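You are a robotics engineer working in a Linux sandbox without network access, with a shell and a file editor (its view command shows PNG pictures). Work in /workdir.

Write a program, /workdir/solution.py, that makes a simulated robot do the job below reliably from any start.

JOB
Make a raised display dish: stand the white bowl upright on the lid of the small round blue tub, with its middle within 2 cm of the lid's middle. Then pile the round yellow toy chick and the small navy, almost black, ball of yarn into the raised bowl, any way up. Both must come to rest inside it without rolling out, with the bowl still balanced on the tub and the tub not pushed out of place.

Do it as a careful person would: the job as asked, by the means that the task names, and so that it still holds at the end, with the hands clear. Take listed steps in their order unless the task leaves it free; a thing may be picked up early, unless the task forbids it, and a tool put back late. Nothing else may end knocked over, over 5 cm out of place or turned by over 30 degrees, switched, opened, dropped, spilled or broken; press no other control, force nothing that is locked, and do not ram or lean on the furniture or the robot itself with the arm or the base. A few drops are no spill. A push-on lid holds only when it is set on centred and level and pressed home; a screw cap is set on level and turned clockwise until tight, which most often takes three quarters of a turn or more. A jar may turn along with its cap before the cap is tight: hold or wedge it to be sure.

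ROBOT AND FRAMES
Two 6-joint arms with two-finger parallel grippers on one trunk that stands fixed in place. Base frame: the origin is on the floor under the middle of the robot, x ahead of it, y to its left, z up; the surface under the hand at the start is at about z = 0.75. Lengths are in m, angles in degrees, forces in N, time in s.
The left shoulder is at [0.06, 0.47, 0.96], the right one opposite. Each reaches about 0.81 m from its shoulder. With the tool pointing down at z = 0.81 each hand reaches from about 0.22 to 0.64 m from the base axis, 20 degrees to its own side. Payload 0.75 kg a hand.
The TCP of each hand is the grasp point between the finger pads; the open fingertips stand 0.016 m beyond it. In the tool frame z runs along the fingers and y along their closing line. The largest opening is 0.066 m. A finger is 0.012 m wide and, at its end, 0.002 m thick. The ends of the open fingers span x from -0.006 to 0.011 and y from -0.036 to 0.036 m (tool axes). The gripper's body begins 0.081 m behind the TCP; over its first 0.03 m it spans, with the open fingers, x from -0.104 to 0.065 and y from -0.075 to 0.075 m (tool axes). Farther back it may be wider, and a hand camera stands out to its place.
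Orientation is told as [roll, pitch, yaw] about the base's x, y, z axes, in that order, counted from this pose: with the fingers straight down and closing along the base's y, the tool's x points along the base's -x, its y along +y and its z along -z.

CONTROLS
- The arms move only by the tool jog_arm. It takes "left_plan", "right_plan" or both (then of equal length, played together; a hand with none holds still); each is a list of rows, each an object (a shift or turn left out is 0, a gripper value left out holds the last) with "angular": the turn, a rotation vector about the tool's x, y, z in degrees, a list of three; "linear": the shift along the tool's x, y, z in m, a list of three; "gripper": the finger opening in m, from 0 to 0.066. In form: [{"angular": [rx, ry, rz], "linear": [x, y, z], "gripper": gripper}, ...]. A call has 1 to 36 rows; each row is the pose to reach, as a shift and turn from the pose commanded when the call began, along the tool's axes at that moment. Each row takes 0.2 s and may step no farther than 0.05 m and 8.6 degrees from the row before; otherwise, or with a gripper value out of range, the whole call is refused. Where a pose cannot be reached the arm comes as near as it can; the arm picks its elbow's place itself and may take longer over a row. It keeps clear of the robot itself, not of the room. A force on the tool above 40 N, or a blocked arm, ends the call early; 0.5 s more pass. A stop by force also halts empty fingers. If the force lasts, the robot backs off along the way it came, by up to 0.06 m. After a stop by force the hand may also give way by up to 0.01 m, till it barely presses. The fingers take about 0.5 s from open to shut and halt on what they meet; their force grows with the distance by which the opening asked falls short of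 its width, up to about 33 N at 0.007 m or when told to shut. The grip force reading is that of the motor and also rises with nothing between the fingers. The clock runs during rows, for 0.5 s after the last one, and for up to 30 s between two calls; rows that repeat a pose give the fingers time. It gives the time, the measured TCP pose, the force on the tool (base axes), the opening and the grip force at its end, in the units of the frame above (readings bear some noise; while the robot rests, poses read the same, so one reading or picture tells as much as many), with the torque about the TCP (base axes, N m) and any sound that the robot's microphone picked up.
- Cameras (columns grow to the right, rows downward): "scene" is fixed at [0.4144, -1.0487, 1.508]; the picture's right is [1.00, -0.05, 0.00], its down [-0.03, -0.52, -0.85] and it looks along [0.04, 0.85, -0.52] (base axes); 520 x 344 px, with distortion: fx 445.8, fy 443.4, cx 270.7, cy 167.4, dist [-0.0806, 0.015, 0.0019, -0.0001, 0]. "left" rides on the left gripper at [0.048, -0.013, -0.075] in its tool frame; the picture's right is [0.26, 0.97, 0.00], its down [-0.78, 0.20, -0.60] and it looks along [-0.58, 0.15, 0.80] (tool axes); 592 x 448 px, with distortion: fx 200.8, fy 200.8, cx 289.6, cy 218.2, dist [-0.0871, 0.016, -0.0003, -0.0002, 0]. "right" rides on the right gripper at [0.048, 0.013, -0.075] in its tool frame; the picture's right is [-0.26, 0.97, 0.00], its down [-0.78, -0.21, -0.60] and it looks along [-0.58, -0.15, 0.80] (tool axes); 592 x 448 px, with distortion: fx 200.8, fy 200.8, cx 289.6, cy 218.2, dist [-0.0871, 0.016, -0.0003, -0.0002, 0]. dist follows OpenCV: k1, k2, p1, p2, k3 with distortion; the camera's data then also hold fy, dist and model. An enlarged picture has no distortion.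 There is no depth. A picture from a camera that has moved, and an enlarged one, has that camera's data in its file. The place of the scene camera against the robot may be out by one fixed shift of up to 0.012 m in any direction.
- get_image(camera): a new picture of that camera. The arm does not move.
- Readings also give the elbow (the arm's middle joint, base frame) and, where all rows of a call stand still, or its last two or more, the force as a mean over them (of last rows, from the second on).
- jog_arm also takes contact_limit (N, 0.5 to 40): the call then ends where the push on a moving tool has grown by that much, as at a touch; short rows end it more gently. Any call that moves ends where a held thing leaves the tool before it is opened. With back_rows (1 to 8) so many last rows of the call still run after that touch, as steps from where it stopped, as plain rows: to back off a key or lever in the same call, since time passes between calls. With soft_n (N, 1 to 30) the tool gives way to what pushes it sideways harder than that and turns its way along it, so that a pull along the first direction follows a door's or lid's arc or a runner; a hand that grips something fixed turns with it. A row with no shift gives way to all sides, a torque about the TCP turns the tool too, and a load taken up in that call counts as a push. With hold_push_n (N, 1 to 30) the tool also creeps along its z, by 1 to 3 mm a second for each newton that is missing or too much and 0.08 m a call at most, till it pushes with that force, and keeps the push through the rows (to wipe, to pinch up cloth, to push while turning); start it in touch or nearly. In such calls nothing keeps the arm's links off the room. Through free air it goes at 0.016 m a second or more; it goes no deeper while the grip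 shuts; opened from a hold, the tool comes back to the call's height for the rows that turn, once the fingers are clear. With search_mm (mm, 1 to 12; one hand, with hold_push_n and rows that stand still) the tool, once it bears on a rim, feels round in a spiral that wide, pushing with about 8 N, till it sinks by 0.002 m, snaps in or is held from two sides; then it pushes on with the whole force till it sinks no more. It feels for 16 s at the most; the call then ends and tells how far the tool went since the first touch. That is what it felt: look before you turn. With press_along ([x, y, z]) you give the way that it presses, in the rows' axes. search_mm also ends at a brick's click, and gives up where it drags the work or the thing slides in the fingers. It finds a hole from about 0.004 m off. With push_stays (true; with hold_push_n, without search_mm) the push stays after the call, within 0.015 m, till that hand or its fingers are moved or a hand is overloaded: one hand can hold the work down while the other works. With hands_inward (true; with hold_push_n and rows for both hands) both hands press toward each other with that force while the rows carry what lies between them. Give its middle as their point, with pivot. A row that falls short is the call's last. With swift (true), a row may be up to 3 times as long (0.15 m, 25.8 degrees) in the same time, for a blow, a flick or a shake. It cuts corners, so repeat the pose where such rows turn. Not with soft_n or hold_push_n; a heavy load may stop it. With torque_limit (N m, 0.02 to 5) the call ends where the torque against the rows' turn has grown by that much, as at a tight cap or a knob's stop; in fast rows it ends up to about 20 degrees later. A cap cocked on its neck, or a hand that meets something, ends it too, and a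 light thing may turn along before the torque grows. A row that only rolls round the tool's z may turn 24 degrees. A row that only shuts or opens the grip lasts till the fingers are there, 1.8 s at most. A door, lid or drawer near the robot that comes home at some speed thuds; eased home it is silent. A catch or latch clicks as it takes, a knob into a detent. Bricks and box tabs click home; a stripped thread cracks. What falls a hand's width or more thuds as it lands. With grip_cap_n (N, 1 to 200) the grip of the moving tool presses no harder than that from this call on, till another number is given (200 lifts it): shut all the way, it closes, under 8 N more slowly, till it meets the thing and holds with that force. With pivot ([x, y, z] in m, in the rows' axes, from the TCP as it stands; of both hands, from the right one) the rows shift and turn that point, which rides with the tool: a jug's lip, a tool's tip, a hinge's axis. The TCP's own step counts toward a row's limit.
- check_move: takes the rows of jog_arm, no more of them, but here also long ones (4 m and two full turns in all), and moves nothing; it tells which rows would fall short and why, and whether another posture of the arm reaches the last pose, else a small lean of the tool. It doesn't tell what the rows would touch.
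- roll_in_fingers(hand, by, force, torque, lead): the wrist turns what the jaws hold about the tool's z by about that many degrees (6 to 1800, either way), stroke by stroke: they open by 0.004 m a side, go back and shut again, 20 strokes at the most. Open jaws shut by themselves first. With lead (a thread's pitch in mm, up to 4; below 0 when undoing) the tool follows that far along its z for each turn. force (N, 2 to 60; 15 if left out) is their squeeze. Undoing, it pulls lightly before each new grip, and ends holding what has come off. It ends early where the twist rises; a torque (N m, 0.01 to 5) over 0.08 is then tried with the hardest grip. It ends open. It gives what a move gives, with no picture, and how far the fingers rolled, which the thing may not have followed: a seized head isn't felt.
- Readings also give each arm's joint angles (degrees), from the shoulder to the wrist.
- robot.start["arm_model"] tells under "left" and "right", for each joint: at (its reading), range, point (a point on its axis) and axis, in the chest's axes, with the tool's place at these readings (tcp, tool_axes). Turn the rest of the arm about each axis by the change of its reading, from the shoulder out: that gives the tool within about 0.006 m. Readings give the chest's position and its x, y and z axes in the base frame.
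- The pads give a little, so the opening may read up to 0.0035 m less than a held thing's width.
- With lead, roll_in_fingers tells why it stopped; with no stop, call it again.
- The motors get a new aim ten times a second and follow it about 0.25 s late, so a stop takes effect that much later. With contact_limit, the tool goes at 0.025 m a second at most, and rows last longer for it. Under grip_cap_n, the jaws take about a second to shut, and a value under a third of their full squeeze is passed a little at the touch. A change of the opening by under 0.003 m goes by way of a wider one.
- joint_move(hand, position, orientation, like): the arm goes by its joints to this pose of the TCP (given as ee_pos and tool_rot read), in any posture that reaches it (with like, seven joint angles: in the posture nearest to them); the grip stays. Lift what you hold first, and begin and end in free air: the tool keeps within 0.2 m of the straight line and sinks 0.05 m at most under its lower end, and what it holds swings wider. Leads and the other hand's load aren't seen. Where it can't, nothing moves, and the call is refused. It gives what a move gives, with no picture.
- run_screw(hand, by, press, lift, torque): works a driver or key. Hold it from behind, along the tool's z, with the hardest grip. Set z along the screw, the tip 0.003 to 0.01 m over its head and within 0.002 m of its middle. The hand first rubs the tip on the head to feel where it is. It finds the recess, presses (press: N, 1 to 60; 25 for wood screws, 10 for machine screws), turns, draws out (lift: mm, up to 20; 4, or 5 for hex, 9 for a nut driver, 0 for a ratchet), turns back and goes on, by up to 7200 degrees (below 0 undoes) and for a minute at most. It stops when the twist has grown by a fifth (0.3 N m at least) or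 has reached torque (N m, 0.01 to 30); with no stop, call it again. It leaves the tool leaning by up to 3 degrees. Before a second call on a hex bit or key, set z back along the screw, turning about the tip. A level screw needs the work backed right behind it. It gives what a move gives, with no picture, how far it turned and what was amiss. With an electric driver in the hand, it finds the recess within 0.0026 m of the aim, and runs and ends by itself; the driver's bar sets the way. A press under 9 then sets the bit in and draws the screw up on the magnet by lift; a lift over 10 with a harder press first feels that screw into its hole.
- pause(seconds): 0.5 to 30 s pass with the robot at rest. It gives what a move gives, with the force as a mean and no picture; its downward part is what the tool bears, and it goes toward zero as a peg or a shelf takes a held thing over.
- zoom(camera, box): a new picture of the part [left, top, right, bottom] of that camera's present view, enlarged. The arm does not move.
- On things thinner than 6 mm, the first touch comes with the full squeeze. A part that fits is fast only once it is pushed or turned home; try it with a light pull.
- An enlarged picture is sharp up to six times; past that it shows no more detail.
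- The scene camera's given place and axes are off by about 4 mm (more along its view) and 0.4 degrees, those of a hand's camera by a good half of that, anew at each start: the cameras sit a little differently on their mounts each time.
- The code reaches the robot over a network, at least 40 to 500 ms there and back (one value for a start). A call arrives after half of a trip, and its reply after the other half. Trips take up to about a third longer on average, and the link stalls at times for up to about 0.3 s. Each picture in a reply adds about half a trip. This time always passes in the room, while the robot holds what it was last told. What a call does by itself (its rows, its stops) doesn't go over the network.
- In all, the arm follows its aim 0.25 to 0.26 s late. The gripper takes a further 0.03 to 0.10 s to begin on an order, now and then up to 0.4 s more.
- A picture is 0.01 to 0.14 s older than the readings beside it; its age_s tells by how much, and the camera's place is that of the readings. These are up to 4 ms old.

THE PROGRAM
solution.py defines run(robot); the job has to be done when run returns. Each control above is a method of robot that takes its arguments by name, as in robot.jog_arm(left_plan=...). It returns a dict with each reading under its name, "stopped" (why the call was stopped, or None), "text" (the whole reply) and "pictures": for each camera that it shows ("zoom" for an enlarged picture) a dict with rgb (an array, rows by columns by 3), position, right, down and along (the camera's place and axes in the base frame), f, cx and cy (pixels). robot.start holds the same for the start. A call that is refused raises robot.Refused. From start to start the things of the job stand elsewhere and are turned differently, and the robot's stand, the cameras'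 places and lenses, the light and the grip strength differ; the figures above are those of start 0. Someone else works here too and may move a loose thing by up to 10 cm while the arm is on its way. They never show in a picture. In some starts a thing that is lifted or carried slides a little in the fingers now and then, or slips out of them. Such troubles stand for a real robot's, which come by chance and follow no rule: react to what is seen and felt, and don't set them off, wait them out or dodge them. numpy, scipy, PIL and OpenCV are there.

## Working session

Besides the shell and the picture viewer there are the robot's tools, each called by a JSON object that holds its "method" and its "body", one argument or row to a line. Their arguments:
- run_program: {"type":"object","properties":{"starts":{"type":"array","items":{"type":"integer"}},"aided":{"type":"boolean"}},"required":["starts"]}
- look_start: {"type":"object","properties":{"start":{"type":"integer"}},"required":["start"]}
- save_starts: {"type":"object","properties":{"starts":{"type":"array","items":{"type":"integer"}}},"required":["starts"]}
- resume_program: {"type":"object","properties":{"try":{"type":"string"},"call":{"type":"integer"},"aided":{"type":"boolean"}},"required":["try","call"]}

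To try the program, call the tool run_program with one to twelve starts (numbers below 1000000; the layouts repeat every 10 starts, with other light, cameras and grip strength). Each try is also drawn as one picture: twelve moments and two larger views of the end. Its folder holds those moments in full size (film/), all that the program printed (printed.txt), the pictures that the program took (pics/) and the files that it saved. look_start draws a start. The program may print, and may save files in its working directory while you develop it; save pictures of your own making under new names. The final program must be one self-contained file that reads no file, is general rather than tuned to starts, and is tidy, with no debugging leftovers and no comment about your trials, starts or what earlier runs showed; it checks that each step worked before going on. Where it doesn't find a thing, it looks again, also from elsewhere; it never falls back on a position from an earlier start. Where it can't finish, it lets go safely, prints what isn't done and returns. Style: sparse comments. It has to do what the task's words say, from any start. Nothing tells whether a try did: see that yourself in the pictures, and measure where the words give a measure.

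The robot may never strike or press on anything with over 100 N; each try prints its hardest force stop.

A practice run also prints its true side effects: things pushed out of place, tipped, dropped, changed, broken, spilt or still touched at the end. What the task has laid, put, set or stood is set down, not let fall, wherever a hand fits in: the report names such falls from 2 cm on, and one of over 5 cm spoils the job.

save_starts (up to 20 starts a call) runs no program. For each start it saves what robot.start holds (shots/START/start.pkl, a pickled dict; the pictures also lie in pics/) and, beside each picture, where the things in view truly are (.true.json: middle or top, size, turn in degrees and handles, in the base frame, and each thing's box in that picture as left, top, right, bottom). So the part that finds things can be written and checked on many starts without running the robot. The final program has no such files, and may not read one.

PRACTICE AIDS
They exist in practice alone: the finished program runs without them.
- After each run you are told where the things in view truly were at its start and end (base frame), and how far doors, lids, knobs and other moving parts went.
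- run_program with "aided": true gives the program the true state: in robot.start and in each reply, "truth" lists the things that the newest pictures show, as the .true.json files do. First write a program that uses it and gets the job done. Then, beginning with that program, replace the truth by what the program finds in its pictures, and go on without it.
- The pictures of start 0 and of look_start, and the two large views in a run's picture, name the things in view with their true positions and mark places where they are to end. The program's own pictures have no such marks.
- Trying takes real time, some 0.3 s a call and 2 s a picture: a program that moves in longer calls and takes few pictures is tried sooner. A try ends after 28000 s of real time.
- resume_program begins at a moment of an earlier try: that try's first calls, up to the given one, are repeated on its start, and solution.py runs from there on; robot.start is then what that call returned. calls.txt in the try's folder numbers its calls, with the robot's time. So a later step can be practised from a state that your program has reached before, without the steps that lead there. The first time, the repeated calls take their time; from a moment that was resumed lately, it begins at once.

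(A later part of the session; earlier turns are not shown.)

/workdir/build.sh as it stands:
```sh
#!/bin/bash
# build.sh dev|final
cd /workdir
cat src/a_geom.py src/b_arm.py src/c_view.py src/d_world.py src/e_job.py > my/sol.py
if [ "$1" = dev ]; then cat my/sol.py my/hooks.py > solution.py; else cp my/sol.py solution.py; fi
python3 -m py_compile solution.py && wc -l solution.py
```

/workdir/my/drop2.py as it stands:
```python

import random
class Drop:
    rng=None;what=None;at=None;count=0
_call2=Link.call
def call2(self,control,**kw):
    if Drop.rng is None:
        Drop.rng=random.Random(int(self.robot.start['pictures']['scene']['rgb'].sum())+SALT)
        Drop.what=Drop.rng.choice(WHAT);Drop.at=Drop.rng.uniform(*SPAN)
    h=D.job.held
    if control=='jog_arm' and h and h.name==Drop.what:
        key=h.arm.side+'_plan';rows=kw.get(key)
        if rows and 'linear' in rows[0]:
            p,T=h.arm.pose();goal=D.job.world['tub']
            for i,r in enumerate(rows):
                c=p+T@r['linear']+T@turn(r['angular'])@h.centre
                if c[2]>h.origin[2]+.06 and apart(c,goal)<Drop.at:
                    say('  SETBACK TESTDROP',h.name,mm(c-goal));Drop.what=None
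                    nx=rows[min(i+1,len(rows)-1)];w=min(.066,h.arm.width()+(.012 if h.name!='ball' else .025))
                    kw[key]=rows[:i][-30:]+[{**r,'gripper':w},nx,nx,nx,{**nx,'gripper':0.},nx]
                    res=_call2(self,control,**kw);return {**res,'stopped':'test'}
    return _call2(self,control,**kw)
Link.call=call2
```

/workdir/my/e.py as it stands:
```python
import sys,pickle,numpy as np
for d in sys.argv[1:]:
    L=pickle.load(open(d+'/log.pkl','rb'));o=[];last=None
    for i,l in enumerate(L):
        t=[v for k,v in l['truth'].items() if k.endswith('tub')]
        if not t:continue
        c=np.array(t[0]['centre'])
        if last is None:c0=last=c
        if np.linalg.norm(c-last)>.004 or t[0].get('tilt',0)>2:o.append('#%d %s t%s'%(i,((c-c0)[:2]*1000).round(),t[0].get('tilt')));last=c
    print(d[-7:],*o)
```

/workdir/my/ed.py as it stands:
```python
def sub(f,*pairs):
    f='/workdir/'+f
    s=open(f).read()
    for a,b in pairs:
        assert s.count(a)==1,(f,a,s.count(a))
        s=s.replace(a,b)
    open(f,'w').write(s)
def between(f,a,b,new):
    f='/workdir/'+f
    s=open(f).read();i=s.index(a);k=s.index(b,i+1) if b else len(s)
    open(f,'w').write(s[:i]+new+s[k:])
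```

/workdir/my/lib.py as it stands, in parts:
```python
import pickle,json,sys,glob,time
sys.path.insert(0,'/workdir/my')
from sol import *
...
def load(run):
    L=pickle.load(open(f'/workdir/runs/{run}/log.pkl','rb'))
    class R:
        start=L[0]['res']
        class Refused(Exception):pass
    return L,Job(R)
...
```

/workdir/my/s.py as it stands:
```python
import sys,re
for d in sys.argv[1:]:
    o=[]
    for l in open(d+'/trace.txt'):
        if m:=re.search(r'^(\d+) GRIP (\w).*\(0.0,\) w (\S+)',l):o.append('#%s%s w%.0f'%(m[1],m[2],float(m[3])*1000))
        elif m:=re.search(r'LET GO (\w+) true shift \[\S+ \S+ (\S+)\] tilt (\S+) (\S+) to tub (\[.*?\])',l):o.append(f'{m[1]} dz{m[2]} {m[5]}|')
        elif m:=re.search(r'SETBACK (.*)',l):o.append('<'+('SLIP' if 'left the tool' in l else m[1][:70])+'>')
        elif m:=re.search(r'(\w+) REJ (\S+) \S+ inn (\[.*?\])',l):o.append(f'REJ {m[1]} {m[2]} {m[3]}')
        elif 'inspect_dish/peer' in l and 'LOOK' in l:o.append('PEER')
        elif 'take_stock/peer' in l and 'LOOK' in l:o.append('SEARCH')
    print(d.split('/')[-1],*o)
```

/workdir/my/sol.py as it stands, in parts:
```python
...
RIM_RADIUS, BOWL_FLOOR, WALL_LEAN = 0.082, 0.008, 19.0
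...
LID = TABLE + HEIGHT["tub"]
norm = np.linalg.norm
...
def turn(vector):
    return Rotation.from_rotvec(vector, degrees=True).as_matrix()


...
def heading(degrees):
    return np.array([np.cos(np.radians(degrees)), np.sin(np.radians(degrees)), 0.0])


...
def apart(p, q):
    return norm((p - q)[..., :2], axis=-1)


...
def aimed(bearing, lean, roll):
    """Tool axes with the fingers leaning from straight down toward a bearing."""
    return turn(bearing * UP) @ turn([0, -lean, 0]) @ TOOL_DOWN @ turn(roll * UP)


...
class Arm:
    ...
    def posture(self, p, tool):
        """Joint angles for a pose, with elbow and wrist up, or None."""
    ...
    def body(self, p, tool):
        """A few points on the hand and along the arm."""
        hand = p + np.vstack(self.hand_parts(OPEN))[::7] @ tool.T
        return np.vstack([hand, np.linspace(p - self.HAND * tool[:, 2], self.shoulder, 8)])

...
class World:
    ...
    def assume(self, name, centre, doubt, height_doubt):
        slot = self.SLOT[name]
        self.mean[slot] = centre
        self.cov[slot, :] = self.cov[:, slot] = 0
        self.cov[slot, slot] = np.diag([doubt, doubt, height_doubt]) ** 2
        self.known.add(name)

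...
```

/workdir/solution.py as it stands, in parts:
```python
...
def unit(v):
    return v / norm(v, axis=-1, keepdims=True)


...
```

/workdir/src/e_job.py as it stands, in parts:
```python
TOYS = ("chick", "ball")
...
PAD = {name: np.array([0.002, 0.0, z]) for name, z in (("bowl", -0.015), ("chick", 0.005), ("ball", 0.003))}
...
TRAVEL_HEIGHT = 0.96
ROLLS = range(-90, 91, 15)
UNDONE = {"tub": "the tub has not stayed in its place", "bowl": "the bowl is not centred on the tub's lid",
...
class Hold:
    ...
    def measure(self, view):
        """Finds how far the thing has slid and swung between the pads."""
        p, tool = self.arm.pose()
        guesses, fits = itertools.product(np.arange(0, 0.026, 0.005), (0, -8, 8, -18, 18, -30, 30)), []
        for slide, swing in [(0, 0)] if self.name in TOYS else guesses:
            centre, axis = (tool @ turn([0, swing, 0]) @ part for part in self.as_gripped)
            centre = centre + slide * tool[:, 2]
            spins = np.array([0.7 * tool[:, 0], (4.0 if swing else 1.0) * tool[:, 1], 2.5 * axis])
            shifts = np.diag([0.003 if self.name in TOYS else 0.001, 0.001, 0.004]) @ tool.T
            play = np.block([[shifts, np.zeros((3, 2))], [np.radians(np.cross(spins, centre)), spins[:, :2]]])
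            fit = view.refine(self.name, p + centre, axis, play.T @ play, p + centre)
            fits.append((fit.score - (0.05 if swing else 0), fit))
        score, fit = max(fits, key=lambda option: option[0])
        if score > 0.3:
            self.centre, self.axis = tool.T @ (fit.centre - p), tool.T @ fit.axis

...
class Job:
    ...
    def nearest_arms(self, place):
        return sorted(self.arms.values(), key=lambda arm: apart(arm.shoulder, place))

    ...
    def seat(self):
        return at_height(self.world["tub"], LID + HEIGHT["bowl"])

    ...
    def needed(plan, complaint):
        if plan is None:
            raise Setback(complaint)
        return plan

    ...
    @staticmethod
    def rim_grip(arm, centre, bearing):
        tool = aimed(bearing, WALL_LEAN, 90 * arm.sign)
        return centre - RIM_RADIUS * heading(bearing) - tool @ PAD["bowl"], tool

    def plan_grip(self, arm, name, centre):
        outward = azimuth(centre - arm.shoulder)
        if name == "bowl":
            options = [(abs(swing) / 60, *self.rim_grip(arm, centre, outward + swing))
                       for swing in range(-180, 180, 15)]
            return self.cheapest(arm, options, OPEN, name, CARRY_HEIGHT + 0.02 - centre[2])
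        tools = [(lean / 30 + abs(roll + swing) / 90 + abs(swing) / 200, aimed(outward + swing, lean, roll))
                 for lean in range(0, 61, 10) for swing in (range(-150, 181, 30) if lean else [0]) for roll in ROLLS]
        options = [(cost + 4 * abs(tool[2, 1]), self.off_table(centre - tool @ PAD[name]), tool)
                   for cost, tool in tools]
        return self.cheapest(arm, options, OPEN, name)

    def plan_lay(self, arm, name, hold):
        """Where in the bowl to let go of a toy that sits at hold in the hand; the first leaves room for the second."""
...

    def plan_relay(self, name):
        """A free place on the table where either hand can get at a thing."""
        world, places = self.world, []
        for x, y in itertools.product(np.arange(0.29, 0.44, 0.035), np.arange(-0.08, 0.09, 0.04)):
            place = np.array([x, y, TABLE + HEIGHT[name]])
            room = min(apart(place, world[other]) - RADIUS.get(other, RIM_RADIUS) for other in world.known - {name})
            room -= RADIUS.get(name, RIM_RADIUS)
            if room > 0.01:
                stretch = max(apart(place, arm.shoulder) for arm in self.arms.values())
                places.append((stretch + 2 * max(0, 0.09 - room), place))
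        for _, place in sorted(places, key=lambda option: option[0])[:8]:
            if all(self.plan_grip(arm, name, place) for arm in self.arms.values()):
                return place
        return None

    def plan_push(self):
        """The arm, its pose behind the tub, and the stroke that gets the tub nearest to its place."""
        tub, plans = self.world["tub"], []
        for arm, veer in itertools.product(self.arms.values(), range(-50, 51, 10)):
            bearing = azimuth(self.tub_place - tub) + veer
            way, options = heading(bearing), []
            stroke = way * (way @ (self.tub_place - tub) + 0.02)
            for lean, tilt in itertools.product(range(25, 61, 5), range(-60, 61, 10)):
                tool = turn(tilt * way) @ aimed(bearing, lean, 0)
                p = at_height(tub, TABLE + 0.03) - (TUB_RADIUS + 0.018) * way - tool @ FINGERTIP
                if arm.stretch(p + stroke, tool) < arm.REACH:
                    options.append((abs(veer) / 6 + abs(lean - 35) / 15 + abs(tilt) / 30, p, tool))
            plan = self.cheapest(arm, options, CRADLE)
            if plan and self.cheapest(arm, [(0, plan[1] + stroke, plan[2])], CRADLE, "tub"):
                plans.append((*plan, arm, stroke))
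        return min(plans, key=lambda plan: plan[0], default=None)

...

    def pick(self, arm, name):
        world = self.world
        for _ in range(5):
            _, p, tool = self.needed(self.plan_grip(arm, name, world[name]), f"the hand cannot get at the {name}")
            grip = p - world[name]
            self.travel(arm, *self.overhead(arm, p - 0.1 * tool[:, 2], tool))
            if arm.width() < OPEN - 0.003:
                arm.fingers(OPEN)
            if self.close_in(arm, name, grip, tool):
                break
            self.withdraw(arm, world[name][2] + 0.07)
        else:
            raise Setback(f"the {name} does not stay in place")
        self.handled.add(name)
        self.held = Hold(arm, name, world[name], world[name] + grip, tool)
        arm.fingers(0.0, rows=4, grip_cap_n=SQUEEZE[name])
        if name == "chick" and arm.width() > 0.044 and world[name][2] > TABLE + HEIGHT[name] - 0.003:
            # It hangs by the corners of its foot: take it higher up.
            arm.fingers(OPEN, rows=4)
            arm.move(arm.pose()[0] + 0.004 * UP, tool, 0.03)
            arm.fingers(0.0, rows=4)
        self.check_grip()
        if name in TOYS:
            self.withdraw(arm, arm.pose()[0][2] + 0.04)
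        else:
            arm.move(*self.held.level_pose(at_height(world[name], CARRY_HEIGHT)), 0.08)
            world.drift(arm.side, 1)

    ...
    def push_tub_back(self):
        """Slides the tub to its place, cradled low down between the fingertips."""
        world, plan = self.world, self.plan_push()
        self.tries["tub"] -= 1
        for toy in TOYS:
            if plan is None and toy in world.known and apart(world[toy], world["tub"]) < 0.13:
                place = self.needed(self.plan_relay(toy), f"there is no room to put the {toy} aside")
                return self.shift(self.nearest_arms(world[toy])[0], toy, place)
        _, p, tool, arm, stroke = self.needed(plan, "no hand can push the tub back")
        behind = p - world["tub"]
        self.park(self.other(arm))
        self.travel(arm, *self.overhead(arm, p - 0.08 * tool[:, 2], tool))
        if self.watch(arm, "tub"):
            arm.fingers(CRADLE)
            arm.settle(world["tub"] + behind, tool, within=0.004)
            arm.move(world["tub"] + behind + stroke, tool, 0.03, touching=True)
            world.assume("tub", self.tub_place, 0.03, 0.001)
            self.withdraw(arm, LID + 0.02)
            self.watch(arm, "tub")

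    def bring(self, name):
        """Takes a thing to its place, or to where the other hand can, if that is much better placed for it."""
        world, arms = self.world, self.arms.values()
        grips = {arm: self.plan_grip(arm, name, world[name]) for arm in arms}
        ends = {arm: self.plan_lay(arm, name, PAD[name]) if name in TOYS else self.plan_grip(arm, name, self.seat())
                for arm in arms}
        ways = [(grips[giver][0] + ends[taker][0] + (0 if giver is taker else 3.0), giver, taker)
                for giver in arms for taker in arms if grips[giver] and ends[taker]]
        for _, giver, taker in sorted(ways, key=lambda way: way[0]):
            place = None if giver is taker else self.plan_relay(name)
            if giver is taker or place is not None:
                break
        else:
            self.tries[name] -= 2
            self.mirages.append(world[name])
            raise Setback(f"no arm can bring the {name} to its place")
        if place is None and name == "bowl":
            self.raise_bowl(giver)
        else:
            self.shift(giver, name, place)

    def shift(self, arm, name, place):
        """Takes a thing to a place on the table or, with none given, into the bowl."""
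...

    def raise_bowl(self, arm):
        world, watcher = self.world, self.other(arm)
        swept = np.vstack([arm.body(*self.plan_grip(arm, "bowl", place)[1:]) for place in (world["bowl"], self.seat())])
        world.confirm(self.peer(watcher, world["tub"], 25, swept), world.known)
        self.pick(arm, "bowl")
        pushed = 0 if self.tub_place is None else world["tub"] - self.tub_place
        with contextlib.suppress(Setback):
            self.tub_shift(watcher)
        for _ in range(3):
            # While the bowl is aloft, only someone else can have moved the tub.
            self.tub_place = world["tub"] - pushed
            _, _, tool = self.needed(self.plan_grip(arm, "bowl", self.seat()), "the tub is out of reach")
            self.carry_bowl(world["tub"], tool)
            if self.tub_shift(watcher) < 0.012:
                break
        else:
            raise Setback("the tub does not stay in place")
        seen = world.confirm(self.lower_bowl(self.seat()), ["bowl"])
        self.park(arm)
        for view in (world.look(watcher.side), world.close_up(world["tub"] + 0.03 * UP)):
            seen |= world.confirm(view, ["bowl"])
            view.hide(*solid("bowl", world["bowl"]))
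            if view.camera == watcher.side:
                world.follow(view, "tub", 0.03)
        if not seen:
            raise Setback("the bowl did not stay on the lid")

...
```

```bash
cd /workdir; cp -r src my/src_v2; cat > my/e1.py <<'EOF'
import sys; sys.path.insert(0,'/workdir/my')
from ed import *
sub('src/e_job.py',
('''    def plan_relay(self, name):
        """A free place on the table where either hand can get at a thing."""
''','''    def free_place(self, name, arms):
        """A free place on the table where each of these arms can get at a thing."""
'''),
('np.arange(-0.08, 0.09, 0.04)','np.arange(-0.32, 0.33, 0.04)'),
('stretch = max(apart(place, arm.shoulder) for arm in self.arms.values())','stretch = max(apart(place, arm.shoulder) for arm in arms)'),
('if all(self.plan_grip(arm, name, place) for arm in self.arms.values()):','if all(self.plan_grip(arm, name, place) for arm in arms):'),
('else self.plan_relay(name)','else self.free_place(name, arms)'),
('''            stroke = way * (way @ (self.tub_place - tub) + 0.02)
''','''            stroke, miss = way * (way @ (self.tub_place - tub) + 0.02), norm(np.cross(way, self.tub_place - tub))
'''),
('range(-50, 51, 10)):','range(-50, 51, 5)):'),
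('abs(veer) / 6 + ','miss / 0.004 + '),
('''            if plan is None and toy in world.known and apart(world[toy], world["tub"]) < 0.13:
                place = self.needed(self.plan_relay(toy), f"there is no room to put the {toy} aside")
                return self.shift(self.nearest_arms(world[toy])[0], toy, place)
''','''            if (plan is None or plan[0] > 7) and toy in world.known and apart(world[toy], world["tub"]) < 0.14:
                arm = self.nearest_arms(world[toy])[0]
                place = self.free_place(toy, [arm])
                if place is not None and self.plan_grip(arm, toy, world[toy]):
                    return self.shift(arm, toy, place)
'''),
('''    def rim_grip(arm, centre, bearing):
        tool = aimed(bearing, WALL_LEAN, 90 * arm.sign)
        return centre - RIM_RADIUS * heading(bearing) - tool @ PAD["bowl"], tool

    def plan_grip(self, arm, name, centre):
''','''    def rim_grip(arm, centre, bearing, slant):
        """The fingers astride the bowl's wall; slanted along the rim, they take it farther."""
        tool = aimed(bearing, WALL_LEAN, 90 * arm.sign)
        return centre - RIM_RADIUS * heading(bearing) - tool @ PAD["bowl"], tool @ turn([0, slant, 0])

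    def plan_grip(self, arm, name, centre, slant=0):
'''),
('''(abs(swing) / 60, *self.rim_grip(arm, centre, outward + swing))''','''(abs(swing) / 60 + abs(slant) / 10, *self.rim_grip(arm, centre, outward + swing, slant))'''),
('def pick(self, arm, name):','def pick(self, arm, name, slant=0):'),
('''            _, p, tool = self.needed(self.plan_grip(arm, name, world[name]), f"the hand cannot get at the {name}")
''','''            _, p, tool = self.needed(self.plan_grip(arm, name, world[name], slant), f"the {name} is out of reach")
'''),
('def raise_bowl(self, arm):','def raise_bowl(self, arm, slant):'),
('''        swept = np.vstack([arm.body(*self.plan_grip(arm, "bowl", place)[1:]) for place in (world["bowl"], self.seat())])
''','''        plans = [self.plan_grip(arm, "bowl", place, slant) for place in (world["bowl"], self.seat())]
        swept = np.vstack([arm.body(p, tool) for _, p, tool in plans])
'''),
('''            _, _, tool = self.needed(self.plan_grip(arm, "bowl", self.seat()), "the tub is out of reach")
''','''            _, _, tool = self.needed(self.plan_grip(arm, "bowl", self.seat(), slant), "the tub is out of reach")
'''),
('self.raise_bowl(giver)','self.raise_bowl(giver, slant)'))
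between('src/e_job.py','        world, arms = self.world, self.arms.values()\n','            place = None if giver','''        world, arms, ways = self.world, self.arms.values(), []
        for taker, slant in itertools.product(arms, [0] if name in TOYS else SLANTS):
            end = self.plan_lay(taker, name, PAD[name]) if name in TOYS else self.plan_grip(taker, name, self.seat(), slant)
            for giver in arms:
                grip = end and self.plan_grip(giver, name, world[name], slant if giver is taker else 0)
                if grip:
                    ways.append((grip[0] + end[0] + (0 if giver is taker else 3.0), giver, taker, slant))
        for _, giver, taker, slant in sorted(ways, key=lambda way: way[0]):
''')
sub('src/e_job.py',('ROLLS = range(-90, 91, 15)','ROLLS, SLANTS = range(-90, 91, 15), (0, -35, 35)'))
EOF
python3 my/e1.py; ./build.sh dev; cat > my/p4.py <<'EOF'
import sys,pickle,json,time;sys.path.insert(0,'my')
from sol import *
np.set_printoptions(precision=2,suppress=True,linewidth=200)
S=pickle.load(open(f'shots/2/start.pkl','rb'))
class R:start=S
j=Job(R);w=j.world;L,Rr=j.arms.values()
def f(p):
    if p is None:return ' -- '
    q=Rr.posture(*p[1:]);return '%4.1f(j3 %.0f j4 %.0f j5 %.0f cam z%.3f)'%(p[0],*q[3:],(p[1]+p[2]@Rr.lens)[2])
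for x in(.58,.6,.62,.63,.64,.65):
    w.known=set();w.assume('tub',np.array([x,0,LID]),.01,.01)
    print(x,*[f(j.plan_grip(Rr,'bowl',j.seat(),s)) for s in SLANTS])
for b in([.55,-.274],[.324,-.327],[.44,-.387],[.33,0]):
    print(b,*[f(j.plan_grip(Rr,'bowl',np.r_[b,.81],s)) for s in SLANTS])
EOF
python3 my/p4.py
```

```text
1361 solution.py
0.58  0.7(j3 -0 j4 59 j5 -90 cam z0.930)  3.8(j3 40 j4 56 j5 -107 cam z0.892)  3.8(j3 -40 j4 56 j5 -72 cam z0.944)
0.6  --   4.0(j3 34 j4 44 j5 -89 cam z0.892)  4.0(j3 -35 j4 44 j5 -91 cam z0.944)
0.62  --   4.5(j3 32 j4 47 j5 -86 cam z0.892)  4.4(j3 -33 j4 47 j5 -93 cam z0.944)
0.63  --   4.9(j3 31 j4 49 j5 -84 cam z0.892)  4.8(j3 -32 j4 49 j5 -95 cam z0.944)
0.64  --   5.3(j3 18 j4 42 j5 -59 cam z0.892)  5.2(j3 -31 j4 50 j5 -97 cam z0.944)
0.65  --   --   -- 
[0.55, -0.274]  0.5(j3 -23 j4 33 j5 -32 cam z0.862)  5.2(j3 -64 j4 28 j5 66 cam z0.824)  3.5(j3 -55 j4 50 j5 -28 cam z0.876)
[0.324, -0.327]  1.5(j3 -23 j4 48 j5 43 cam z0.862)  5.8(j3 -51 j4 54 j5 106 cam z0.824)  4.8(j3 -11 j4 79 j5 19 cam z0.876)
[0.44, -0.387]  0.8(j3 -35 j4 31 j5 4 cam z0.862)  5.1(j3 -90 j4 29 j5 102 cam z0.824)  3.5(j3 -63 j4 45 j5 -6 cam z0.876)
[0.33, 0]  0.5(j3 14 j4 28 j5 -121 cam z0.862)  4.9(j3 66 j4 37 j5 -147 cam z0.824)  5.2(j3 53 j4 43 j5 115 cam z0.876)
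```

```bash
cd /workdir; cat > my/e1.py <<'EOF'
import sys; sys.path.insert(0,'/workdir/my')
from ed import *
sub('src/e_job.py',('(0, -35, 35)','(0, 30)'),
('self.pick(arm, "bowl")','self.pick(arm, "bowl", slant)'),
('''        guesses, fits = itertools''','''        down = tool @ unit(-self.as_gripped[1] * [self.name == "bowl", 0, 1])
        guesses, fits = itertools'''),
('centre = centre + slide * tool[:, 2]','centre = centre + slide * down'),
('''            end = self.plan_lay(taker, name, PAD[name]) if name in TOYS else self.plan_grip(taker, name, self.seat(), slant)
''','''            end = (self.plan_lay(taker, name, PAD[name]) if name in TOYS
                   else self.plan_grip(taker, name, self.seat(), slant))
'''))
EOF
python3 my/e1.py; ./build.sh dev; (echo; echo "SLANTS=(30,)") >> solution.py
```

```text
1363 solution.py
```

{"method": "run_program", "body": {
  "starts": [70,72,75,79,82,92],
  "aided": true
}}

```text
start 70: the program ran to its end; ended at 144 s after 82 calls; force stops 0; side effects: none; picture: runs/021_start70/film.png
truly, at the start (base frame, m): white bowl middle [0.53, -0.232, 0.781], turned 18.0 degrees; blue tub lid middle [0.557, 0.015, 0.814], turned -146.0 degrees; yellow toy chick middle [0.579, 0.126, 0.774], turned -124.0 degrees; navy yarn ball middle [0.441, 0.164, 0.772], turned -75.0 degrees; blue tub middle [0.557, 0.015, 0.78], turned -146.0 degrees; purple toy tulip middle [0.69, -0.108, 0.767], turned -86.0 degrees
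truly, at the end (base frame, m): white bowl middle [0.557, 0.019, 0.849], turned 53.0 degrees; blue tub lid middle [0.557, 0.014, 0.814], turned -146.0 degrees; yellow toy chick middle [0.571, 0.001, 0.852], turned -50.0 degrees; navy yarn ball middle [0.539, 0.032, 0.85], turned -131.0 degrees
truly, parts that move: trolley castor turns from 0 (shut) to 360 (open) degrees: 0 at the start, 0 to 0 on the way, 0 at the end; trolley wheel turns from 0 (shut) to 360 (open) degrees: 0 at the start, 0 to 0 on the way, 0 at the end
Done.

start 72: the program ran to its end; ended at 157 s after 71 calls; force stops 0; side effects: none; picture: runs/021_start72/film.png
truly, at the start (base frame, m): white bowl middle [0.55, -0.274, 0.781], turned -178.0 degrees; blue tub lid middle [0.583, 0.005, 0.814], turned -21.0 degrees; yellow toy chick middle [0.64, 0.189, 0.774], turned 16.0 degrees; navy yarn ball middle [0.456, 0.065, 0.772], turned -127.0 degrees; blue tub middle [0.583, 0.005, 0.78], turned -21.0 degrees
truly, at the end (base frame, m): white bowl middle [0.586, 0.006, 0.849], turned -131.0 degrees; blue tub lid middle [0.584, 0.006, 0.814], turned -24.0 degrees; yellow toy chick middle [0.603, -0.014, 0.854], turned 9.0 degrees; navy yarn ball middle [0.573, 0.019, 0.848], turned -140.0 degrees
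truly, parts that move: trolley wheel turns from 0 (shut) to 360 (open) degrees: 0 at the start, 0 to 0 on the way, 0 at the end; trolley castor turns from 0 (shut) to 360 (open) degrees: 0 at the start, 0 to 0 on the way, 0 at the end; trolley wheel turns from 0 (shut) to 360 (open) degrees: 0 at the start, 0 to 0 on the way, 0 at the end; trolley wheel turns from 0 (shut) to 360 (open) degrees: 0 at the start, 0 to 0 on the way, 0 at the end; top white drawer unit drawer slides from 0 (shut) to 475 (open) mm: 0 at the start, 0 to 0 on the way, 0 at the end; second white drawer unit drawer slides from 0 (shut) to 475 (open) mm: -0 at the start, -0 to -0 on the way, -0 at the end; trolley castor turns from 0 (shut) to 360 (open) degrees: 0 at the start, 0 to 0 on the way, 0 at the end; trolley castor turns from 0 (shut) to 360 (open) degrees: 0 at the start, 0 to 0 on the way, 0 at the end
Done.

start 75: the program ran to its end; ended at 225 s after 112 calls; force stops 0; side effects: none; picture: runs/021_start75/film.png
truly, at the start (base frame, m): white bowl middle [0.324, -0.327, 0.781], turned 0.0 degrees; blue tub lid middle [0.562, -0.035, 0.814], turned -107.0 degrees; yellow toy chick middle [0.572, 0.138, 0.774], turned 74.0 degrees; navy yarn ball middle [0.334, 0.187, 0.772], turned 145.0 degrees; blue tub middle [0.562, -0.035, 0.78], turned -107.0 degrees; purple toy tulip middle [0.69, -0.062, 0.767], turned -86.0 degrees
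truly, at the end (base frame, m): white bowl middle [0.568, -0.036, 0.849], turned 87.0 degrees; blue tub lid middle [0.562, -0.035, 0.814], turned -107.0 degrees; yellow toy chick middle [0.584, -0.019, 0.854], turned 5.0 degrees; navy yarn ball middle [0.551, -0.047, 0.847], turned 125.0 degrees
truly, parts that move: trolley castor turns from 0 (shut) to 360 (open) degrees: 0 at the start, 0 to 0 on the way, 0 at the end; trolley wheel turns from 0 (shut) to 360 (open) degrees: 0 at the start, 0 to 0 on the way, 0 at the end; trolley castor turns from 0 (shut) to 360 (open) degrees: 0 at the start, 0 to 0 on the way, 0 at the end; trolley wheel turns from 0 (shut) to 360 (open) degrees: 0 at the start, 0 to 0 on the way, 0 at the end; trolley castor turns from 0 (shut) to 360 (open) degrees: 0 at the start, 0 to 0 on the way, 0 at the end; trolley wheel turns from 0 (shut) to 360 (open) degrees: 0 at the start, 0 to 0 on the way, 0 at the end
Done.

start 79: the program ran to its end; ended at 196 s after 99 calls; force stops 0; side effects: none; picture: runs/021_start79/film.png
truly, at the start (base frame, m): white bowl middle [0.538, -0.232, 0.781], turned -14.0 degrees; blue tub lid middle [0.566, -0.049, 0.814], turned 151.0 degrees; yellow toy chick middle [0.443, 0.114, 0.774], turned -142.0 degrees; navy yarn ball middle [0.384, 0.055, 0.772], turned -135.0 degrees; blue tub middle [0.566, -0.049, 0.78], turned 151.0 degrees; purple toy tulip middle [0.685, -0.049, 0.767], turned -86.0 degrees
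truly, at the end (base frame, m): white bowl middle [0.572, -0.043, 0.849], turned 3.0 degrees; blue tub lid middle [0.566, -0.049, 0.814], turned 151.0 degrees; yellow toy chick middle [0.597, -0.021, 0.855], turned 134.0 degrees; navy yarn ball middle [0.567, -0.049, 0.847], turned -153.0 degrees
truly, parts that move: trolley wheel turns from 0 (shut) to 360 (open) degrees: 0 at the start, 0 to 0 on the way, 0 at the end; top white drawer unit drawer slides from 0 (shut) to 475 (open) mm: 0 at the start, 0 to 0 on the way, 0 at the end; second white drawer unit drawer slides from 0 (shut) to 475 (open) mm: -0 at the start, -0 to -0 on the way, -0 at the end; third white drawer unit drawer slides from 0 (shut) to 475 (open) mm: 0 at the start, 0 to 0 on the way, 0 at the end
Done.

start 82: the program ran to its end; ended at 166 s after 69 calls; force stops 0; side effects: none; picture: runs/021_start82/film.png
truly, at the start (base frame, m): white bowl middle [0.55, -0.274, 0.781], turned -178.0 degrees; blue tub lid middle [0.583, 0.005, 0.814], turned -21.0 degrees; yellow toy chick middle [0.64, 0.189, 0.774], turned 16.0 degrees; navy yarn ball middle [0.456, 0.065, 0.772], turned -127.0 degrees; blue tub middle [0.583, 0.005, 0.78], turned -21.0 degrees
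truly, at the end (base frame, m): white bowl middle [0.585, 0.008, 0.849], turned -132.0 degrees; blue tub lid middle [0.584, 0.005, 0.814], turned -21.0 degrees; yellow toy chick middle [0.605, -0.009, 0.854], turned 18.0 degrees; navy yarn ball middle [0.575, 0.023, 0.847], turned -128.0 degrees
truly, parts that move: trolley castor turns from 0 (shut) to 360 (open) degrees: 0 at the start, 0 to 0 on the way, 0 at the end; trolley wheel turns from 0 (shut) to 360 (open) degrees: 0 at the start, 0 to 0 on the way, 0 at the end; trolley castor turns from 0 (shut) to 360 (open) degrees: 0 at the start, 0 to 0 on the way, 0 at the end; trolley wheel turns from 0 (shut) to 360 (open) degrees: 0 at the start, 0 to 0 on the way, 0 at the end; trolley castor turns from 0 (shut) to 360 (open) degrees: 0 at the start, 0 to 0 on the way, 0 at the end; trolley wheel turns from 0 (shut) to 360 (open) degrees: 0 at the start, 0 to 0 on the way, 0 at the end; trolley wheel turns from 0 (shut) to 360 (open) degrees: 0 at the start, 0 to 0 on the way, 0 at the end; trolley castor turns from 0 (shut) to 360 (open) degrees: 0 at the start, 0 to 0 on the way, 0 at the end
Done.

start 92: the program ran to its end; ended at 139 s after 70 calls; force stops 0; side effects: none; picture: runs/021_start92/film.png
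truly, at the start (base frame, m): white bowl middle [0.55, -0.274, 0.781], turned -178.0 degrees; blue tub lid middle [0.583, 0.005, 0.814], turned -21.0 degrees; yellow toy chick middle [0.64, 0.189, 0.774], turned 16.0 degrees; navy yarn ball middle [0.456, 0.065, 0.772], turned -127.0 degrees; blue tub middle [0.583, 0.005, 0.78], turned -21.0 degrees
truly, at the end (base frame, m): white bowl middle [0.585, 0.007, 0.849], turned -142.0 degrees; blue tub lid middle [0.583, 0.005, 0.814], turned -21.0 degrees; yellow toy chick middle [0.596, -0.011, 0.853], turned 15.0 degrees; navy yarn ball middle [0.562, 0.021, 0.848], turned -137.0 degrees
truly, parts that move: trolley castor turns from 0 (shut) to 360 (open) degrees: 0 at the start, 0 to 0 on the way, 0 at the end; trolley wheel turns from 0 (shut) to 360 (open) degrees: 0 at the start, 0 to 0 on the way, 0 at the end; trolley castor turns from 0 (shut) to 360 (open) degrees: 0 at the start, 0 to 0 on the way, 0 at the end; trolley wheel turns from 0 (shut) to 360 (open) degrees: 0 at the start, 0 to 0 on the way, 0 at the end; trolley wheel turns from 0 (shut) to 360 (open) degrees: 0 at the start, 0 to 0 on the way, 0 at the end; trolley castor turns from 0 (shut) to 360 (open) degrees: 0 at the start, 0 to 0 on the way, 0 at the end
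Done.
```

```bash
cd /workdir; python3 my/s.py runs/021_*; python3 my/e.py runs/021_*; grep -h "HOLD bowl\|LET GO bowl" runs/021_*/trace.txt | cut -c1-130
```

```text
021_start70 REJ bowl 0.83 [58 6 2] REJ bowl 0.88 [32 2 0] #22r w4 bowl dz-5 [0 5 60]| #49l w36 chick dz-11 [12 -11 40]| #69l w37 ball dz-9 [-18 18 32]|
021_start72 #12r w6 bowl dz-2 [2 0 60]| #38l w37 chick dz-16 [16 -16 41]| #58l w35 REJ bowl 0.61 [10 -19 7] ball dz-20 [-11 13 30]|
021_start75 #11r w5 bowl dz-2 [5 -1 60]| #36l w37 chick dz-7 [-274 39 -38]| #58r w35 chick dz-8 [22 16 41]| #79l w38 ball dz0 [-269 31 -46]| #99r w36 ball dz-14 [-11 -12 29]|
021_start79 #11r w4 bowl dz-2 [6 6 60]| #38l w37 chick dz-3 [-277 3 -38]| REJ chick 0.81 [47 -44 -4] #66r w36 chick dz-7 [28 26 42]| #86r w39 ball dz-6 [1 0 29]|
021_start82 #12r w6 bowl dz-1 [1 3 60]| #37l w37 chick dz-15 [21 -13 42]| #56l w34 REJ bowl 0.69 [10 -22 9] ball dz-17 [-9 18 29]|
021_start92 #11r w5 bowl dz-4 [2 2 60]| #38l w36 chick dz-15 [11 -13 40]| #57l w36 ball dz-15 [-21 16 30]|
start70
start72
start75
start79
start82
start92
      HOLD bowl 0.64 [-5 -77 19] [26.8 -18.4] tilt [1.4 1.5] at [615 -234 895] TRUE err [2 -2 -4] tilt 3
      HOLD bowl 0.66 [-4 -77 19] [26.6 -18.5] tilt [0.4 0.6] at [613 -236 914] TRUE err [2 -3 -4] tilt 2
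      HOLD bowl 0.68 [-3 -77 17] [27.5 -18.9] tilt [1.4 0.5] at [552 11 913] TRUE err [2 -1 -1] tilt 3
      HOLD bowl 0.68 [-3 -77 17] [27.5 -18.9] tilt [0.4 0.8] at [558 14 889] TRUE err [2 -1 -2] tilt 2
      LET GO bowl true shift [0 1 -5] tilt 1 0 to tub [0 5 60] tub [557 14 818]
      HOLD bowl 0.45 [-16 -76 38] [27.2 -19.1] tilt [2.1 0.6] at [554 -273 879] TRUE err [7 5 -1] tilt 10
      HOLD bowl 0.47 [-11 -77 26] [20.1 -18.9] tilt [-3.0 7.2] at [548 -271 931] TRUE err [2 5 13] tilt 8
      HOLD bowl 0.36 [-16 -76 36] [27.3 -19.0] tilt [7.9 -1.8] at [583 10 900] TRUE err [4 7 3] tilt 11
      HOLD bowl 0.64 [-12 -77 33] [26.7 -19.0] tilt [0.1 1.6] at [587 8 882] TRUE err [1 6 1] tilt 5
      LET GO bowl true shift [0 1 -2] tilt 3 0 to tub [2 0 60] tub [584 6 818]
      HOLD bowl 0.60 [-3 -78 15] [26.5 -17.9] tilt [0.3 0.9] at [320 -325 915] TRUE err [-1 2 -2] tilt 1
      HOLD bowl 0.63 [-4 -78 14] [26.5 -18.1] tilt [0.4 0.9] at [559 -29 910] TRUE err [-1 9 -3] tilt 2
      HOLD bowl 0.62 [-4 -78 15] [26.7 -18.2] tilt [0.8 0.6] at [565 -29 888] TRUE err [-1 8 -4] tilt 2
      LET GO bowl true shift [0 0 -2] tilt 2 0 to tub [5 -1 60] tub [562 -35 818]
      HOLD bowl 0.56 [-7 -78 10] [26.7 -18.3] tilt [0.6 1.0] at [533 -227 909] TRUE err [-2 5 0] tilt 3
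      HOLD bowl 0.58 [-3 -78 10] [26.8 -18.7] tilt [0.3 -0.3] at [534 -230 919] TRUE err [-1 1 2] tilt 1
      HOLD bowl 0.65 [-6 -78 11] [26.7 -18.3] tilt [-0.0 0.5] at [565 -44 911] TRUE err [-1 4 0] tilt 2
      HOLD bowl 0.64 [-5 -78 11] [27.0 -18.6] tilt [0.6 0.5] at [568 -41 892] TRUE err [-2 3 1] tilt 2
      LET GO bowl true shift [1 0 -2] tilt 1 0 to tub [6 6 60] tub [566 -49 818]
      HOLD bowl 0.63 [-3 -77 11] [27.1 -18.6] tilt [0.7 0.2] at [549 -271 912] TRUE err [-1 5 2] tilt 2
      HOLD bowl 0.58 [-3 -77 13] [27.1 -18.7] tilt [0.8 1.0] at [582 8 908] TRUE err [-3 5 2] tilt 2
      HOLD bowl 0.58 [-3 -77 15] [27.0 -18.5] tilt [0.3 1.2] at [584 10 886] TRUE err [-1 6 0] tilt 3
      LET GO bowl true shift [-1 0 -1] tilt 1 0 to tub [1 3 60] tub [584 5 818]
      HOLD bowl 0.66 [-4 -78 12] [27.0 -18.3] tilt [0.5 0.4] at [547 -273 909] TRUE err [-1 1 3] tilt 3
      HOLD bowl 0.65 [-3 -77 12] [27.2 -18.7] tilt [0.9 0.3] at [547 -273 916] TRUE err [-0 1 4] tilt 3
      HOLD bowl 0.66 [-6 -77 16] [26.8 -18.6] tilt [-0.1 0.8] at [582 6 906] TRUE err [-2 3 -0] tilt 3
      HOLD bowl 0.60 [-7 -78 18] [26.7 -18.5] tilt [-0.0 1.0] at [584 7 887] TRUE err [-1 3 -2] tilt 4
      LET GO bowl true shift [0 0 -4] tilt 3 0 to tub [2 2 60] tub [583 5 818]
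```

```bash
cd /workdir; ./build.sh dev; (echo; echo "SALT=1;WHAT=['bowl'];SPAN=(0.04,0.095)"; cat my/drop2.py) >> solution.py
```

```text
1363 solution.py
```

{"method": "run_program", "body": {
  "starts": [61,62,67,80,85],
  "aided": true
}}

```text
start 61: the program ran to its end; ended at 271 s after 144 calls; force stops 0; side effects: blue tub was pushed out of place; picture: runs/022_start61/film.png
truly, at the start (base frame, m): white bowl middle [0.445, -0.206, 0.781], turned -8.0 degrees; blue tub lid middle [0.356, 0.105, 0.814], turned 53.0 degrees; yellow toy chick middle [0.43, 0.227, 0.774], turned -94.0 degrees; navy yarn ball middle [0.298, 0.273, 0.772], turned 99.0 degrees; blue tub middle [0.356, 0.105, 0.78], turned 53.0 degrees; purple toy tulip middle [0.64, 0.06, 0.767], turned -86.0 degrees; trolley castor middle [0.557, 0.383, 0.778], turned to 0.0 degrees (shut 0.0, open 360.0); trolley wheel middle [0.552, 0.383, 0.765], turned to 0.0 degrees (shut 0.0, open 360.0)
truly, at the end (base frame, m): white bowl middle [0.254, 0.091, 0.849], turned 67.0 degrees; blue tub lid middle [0.25, 0.084, 0.814], turned 47.0 degrees; yellow toy chick middle [0.262, 0.073, 0.853], turned -123.0 degrees; navy yarn ball middle [0.239, 0.114, 0.846], turned -104.0 degrees; blue tub middle [0.25, 0.084, 0.78], turned 47.0 degrees
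truly, parts that move: trolley castor turns from 0 (shut) to 360 (open) degrees: 0 at the start, 0 to 0 on the way, 0 at the end; trolley wheel turns from 0 (shut) to 360 (open) degrees: 0 at the start, 0 to 0 on the way, 0 at the end; trolley castor turns from 0 (shut) to 360 (open) degrees: 0 at the start, 0 to 0 on the way, 0 at the end; trolley wheel turns from 0 (shut) to 360 (open) degrees: 0 at the start, 0 to 0 on the way, 0 at the end; trolley castor turns from 0 (shut) to 360 (open) degrees: 0 at the start, 0 to 0 on the way, 0 at the end; trolley wheel turns from 0 (shut) to 360 (open) degrees: 0 at the start, 0 to 0 on the way, 0 at the end
Setback: the right arm was stopped: test
Setback: no hand can push the tub back
Setback: no hand can push the tub back
Not done: the tub has not stayed in its place

start 62: the program ran to its end; ended at 348 s after 170 calls; force stops 0; side effects: none; picture: runs/022_start62/film.png
truly, at the start (base frame, m): white bowl middle [0.55, -0.274, 0.781], turned -178.0 degrees; blue tub lid middle [0.583, 0.005, 0.814], turned -21.0 degrees; yellow toy chick middle [0.64, 0.189, 0.774], turned 16.0 degrees; navy yarn ball middle [0.456, 0.065, 0.772], turned -127.0 degrees; blue tub middle [0.583, 0.005, 0.78], turned -21.0 degrees
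truly, at the end (base frame, m): white bowl middle [0.587, 0.014, 0.849], turned -79.0 degrees; blue tub lid middle [0.586, 0.013, 0.814], turned -16.0 degrees; yellow toy chick middle [0.611, -0.005, 0.855], turned 42.0 degrees; navy yarn ball middle [0.575, 0.025, 0.847], turned -132.0 degrees
truly, parts that move: trolley wheel turns from 0 (shut) to 360 (open) degrees: 0 at the start, 0 to 0 on the way, 0 at the end; trolley castor turns from 0 (shut) to 360 (open) degrees: 0 at the start, 0 to 0 on the way, 0 at the end; trolley wheel turns from 0 (shut) to 360 (open) degrees: 0 at the start, 0 to 0 on the way, 0 at the end; trolley castor turns from 0 (shut) to 360 (open) degrees: 0 at the start, 0 to 0 on the way, 0 at the end; trolley castor turns from 0 (shut) to 360 (open) degrees: 0 at the start, 0 to 0 on the way, 0 at the end; trolley wheel turns from 0 (shut) to 360 (open) degrees: 0 at the start, 0 to 0 on the way, 0 at the end
Setback: the right arm was stopped: test
Setback: the tub is out of reach
Done.

start 67: the program ran to its end; ended at 303 s after 158 calls; force stops 0; side effects: none; picture: runs/022_start67/film.png
truly, at the start (base frame, m): white bowl middle [0.44, -0.387, 0.781], turned 175.0 degrees; blue tub lid middle [0.503, -0.122, 0.814], turned -177.0 degrees; yellow toy chick middle [0.559, 0.116, 0.774], turned -44.0 degrees; navy yarn ball middle [0.366, -0.05, 0.772], turned 143.0 degrees; blue tub middle [0.503, -0.122, 0.78], turned -177.0 degrees; purple toy tulip middle [0.69, -0.175, 0.767], turned -86.0 degrees
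truly, at the end (base frame, m): white bowl middle [0.503, -0.124, 0.849], turned -104.0 degrees; blue tub lid middle [0.508, -0.118, 0.814], turned 165.0 degrees; yellow toy chick middle [0.52, -0.107, 0.853], turned -105.0 degrees; navy yarn ball middle [0.488, -0.134, 0.847], turned 52.0 degrees; blue tub middle [0.508, -0.118, 0.78], turned 165.0 degrees
truly, parts that move: trolley castor turns from 0 (shut) to 360 (open) degrees: 0 at the start, 0 to 0 on the way, 0 at the end; trolley wheel turns from 0 (shut) to 360 (open) degrees: 0 at the start, 0 to 0 on the way, 0 at the end; trolley wheel turns from 0 (shut) to 360 (open) degrees: 0 at the start, 0 to 0 on the way, 0 at the end; trolley wheel turns from 0 (shut) to 360 (open) degrees: 0 at the start, 0 to 0 on the way, 0 at the end; trolley castor turns from 0 (shut) to 360 (open) degrees: 0 at the start, 0 to 0 on the way, 0 at the end; trolley castor turns from 0 (shut) to 360 (open) degrees: 0 at the start, 0 to 0 on the way, 0 at the end
Setback: the right arm was stopped: stopped in row 11 (right hand): the held thing left the tool; the commanded pose is now the measured one
Setback: the right arm was stopped: test
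Done.

start 80: the program ran to its end; ended at 216 s after 112 calls; force stops 0; side effects: none; picture: runs/022_start80/film.png
truly, at the start (base frame, m): white bowl middle [0.53, -0.232, 0.781], turned 18.0 degrees; blue tub lid middle [0.557, 0.015, 0.814], turned -146.0 degrees; yellow toy chick middle [0.579, 0.126, 0.774], turned -124.0 degrees; navy yarn ball middle [0.441, 0.164, 0.772], turned -75.0 degrees; blue tub middle [0.557, 0.015, 0.78], turned -146.0 degrees; purple toy tulip middle [0.69, -0.108, 0.767], turned -86.0 degrees
truly, at the end (base frame, m): white bowl middle [0.572, 0.023, 0.849], turned 42.0 degrees; blue tub lid middle [0.57, 0.024, 0.814], turned -156.0 degrees; yellow toy chick middle [0.58, 0.01, 0.85], turned -67.0 degrees; navy yarn ball middle [0.552, 0.043, 0.851], turned -139.0 degrees
truly, parts that move: trolley castor turns from 0 (shut) to 360 (open) degrees: 0 at the start, 0 to 0 on the way, 0 at the end; trolley wheel turns from 0 (shut) to 360 (open) degrees: 0 at the start, 0 to 0 on the way, 0 at the end
Setback: the right arm was stopped: test
Done.

start 85: the program ran to its end; ended at 321 s after 160 calls; force stops 0; side effects: blue tub was pushed out of place; picture: runs/022_start85/film.png
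truly, at the start (base frame, m): white bowl middle [0.324, -0.327, 0.781], turned 0.0 degrees; blue tub lid middle [0.562, -0.035, 0.814], turned -107.0 degrees; yellow toy chick middle [0.572, 0.138, 0.774], turned 74.0 degrees; navy yarn ball middle [0.334, 0.187, 0.772], turned 145.0 degrees; blue tub middle [0.562, -0.035, 0.78], turned -107.0 degrees; purple toy tulip middle [0.69, -0.062, 0.767], turned -86.0 degrees
truly, at the end (base frame, m): white bowl middle [0.497, 0.02, 0.849], turned 113.0 degrees; yellow toy chick middle [0.518, 0.001, 0.854], turned 124.0 degrees; navy yarn ball middle [0.484, 0.025, 0.847], turned 146.0 degrees; blue tub middle [0.493, 0.027, 0.78], turned -147.0 degrees
truly, parts that move: trolley castor turns from 0 (shut) to 360 (open) degrees: 0 at the start, 0 to 0 on the way, 0 at the end; trolley wheel turns from 0 (shut) to 360 (open) degrees: 0 at the start, 0 to 0 on the way, 0 at the end; top white drawer unit drawer slides from 0 (shut) to 475 (open) mm: 0 at the start, 0 to 0 on the way, 0 at the end; second white drawer unit drawer slides from 0 (shut) to 475 (open) mm: -0 at the start, -0 to -0 on the way, -0 at the end; trolley castor turns from 0 (shut) to 360 (open) degrees: 0 at the start, 0 to 0 on the way, 0 at the end; trolley castor turns from 0 (shut) to 360 (open) degrees: 0 at the start, 0 to 0 on the way, 0 at the end; trolley wheel turns from 0 (shut) to 360 (open) degrees: 0 at the start, 0 to 0 on the way, 0 at the end; trolley wheel turns from 0 (shut) to 360 (open) degrees: 0 at the start, 0 to 0 on the way, 0 at the end
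Setback: the right arm was stopped: test
Setback: no hand can push the tub back
Setback: no hand can push the tub back
Not done: the tub has not stayed in its place
```

```bash
cd /workdir; python3 my/s.py runs/022_*; python3 my/e.py runs/022_*
```

```text
022_start61 #11r w4 <TESTDROP bowl [9 -24 82]> <the right arm was stopped: test> PEER REJ tub 0.99 [-132 164 0] REJ ball 1.00 [37 70 0] #36l w36 ball dz-3 [125 49 -47]| <no hand can push the tub back> PEER <no hand can push the tub back> PEER #81r w5 bowl dz-4 [4 7 60]| #111l w37 chick dz-5 [12 -11 41]| #131l w35 ball dz-16 [-11 30 28]|
022_start62 #11r w4 <TESTDROP bowl [5 -72 77]> <the right arm was stopped: test> PEER REJ tub 0.97 [9 95 -0] REJ bowl 0.83 [-8 -37 -4] #51r w3 <the tub is out of reach> bowl dz-1 [-14 -130 -8]| PEER SEARCH REJ chick 0.83 [-42 55 3] #81r w3 bowl dz-1 [-291 -16 -8]| #106l w4 bowl dz-1 [1 1 60]| #136l w37 chick dz-16 [25 -18 43]| #157l w35 ball dz-18 [-11 12 29]|
022_start67 #11r w5 <SLIP> PEER #33r w4 <TESTDROP bowl [-4 -41 82]> <the right arm was stopped: test> PEER REJ tub 1.00 [16 122 -0] REJ bowl 0.80 [-5 -57 -2] #73r w4 bowl dz-1 [-5 -6 60]| #101l w36 chick dz-6 [-215 165 -38]| #123r w37 chick dz-5 [12 8 41]| #144r w39 ball dz-10 [-20 -16 29]|
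022_start80 #11r w4 <TESTDROP bowl [-7 -78 73]> <the right arm was stopped: test> PEER REJ tub 1.00 [-5 51 -0] #48r w5 bowl dz0 [2 -1 60]| #79l w37 chick dz-12 [7 -11 38]| #99l w39 ball dz-14 [-18 19 33]|
022_start85 REJ bowl 0.74 [3 -83 -1] #18r w4 <TESTDROP bowl [-7 -42 75]> <the right arm was stopped: test> PEER REJ tub 0.96 [44 121 -0] SEARCH SEARCH SEARCH #49l w35 chick dz-1 [-314 230 -38]| <no hand can push the tub back> PEER REJ bowl 0.89 [-10 -3 -6] SEARCH <no hand can push the tub back> PEER SEARCH #97r w3 bowl dz-5 [4 -7 60]| #125l w36 chick dz-3 [25 -26 42]| #147l w37 ball dz-10 [-9 -2 29]|
start61 #17 [-125.  162.] t0 #52 [-101.   -4.] t0 #53 [-103.  -20.] t0
start62 #17 [ 9. 94.] t0 #33 [1. 6.] t1
start67 #39 [ 16. 123.] t0 #55 [6. 3.] t1
start80 #17 [-5. 52.] t0 #34 [12.  9.] t0
start85 #24 [ 45. 122.] t0 #67 [-66.  63.] t0
```

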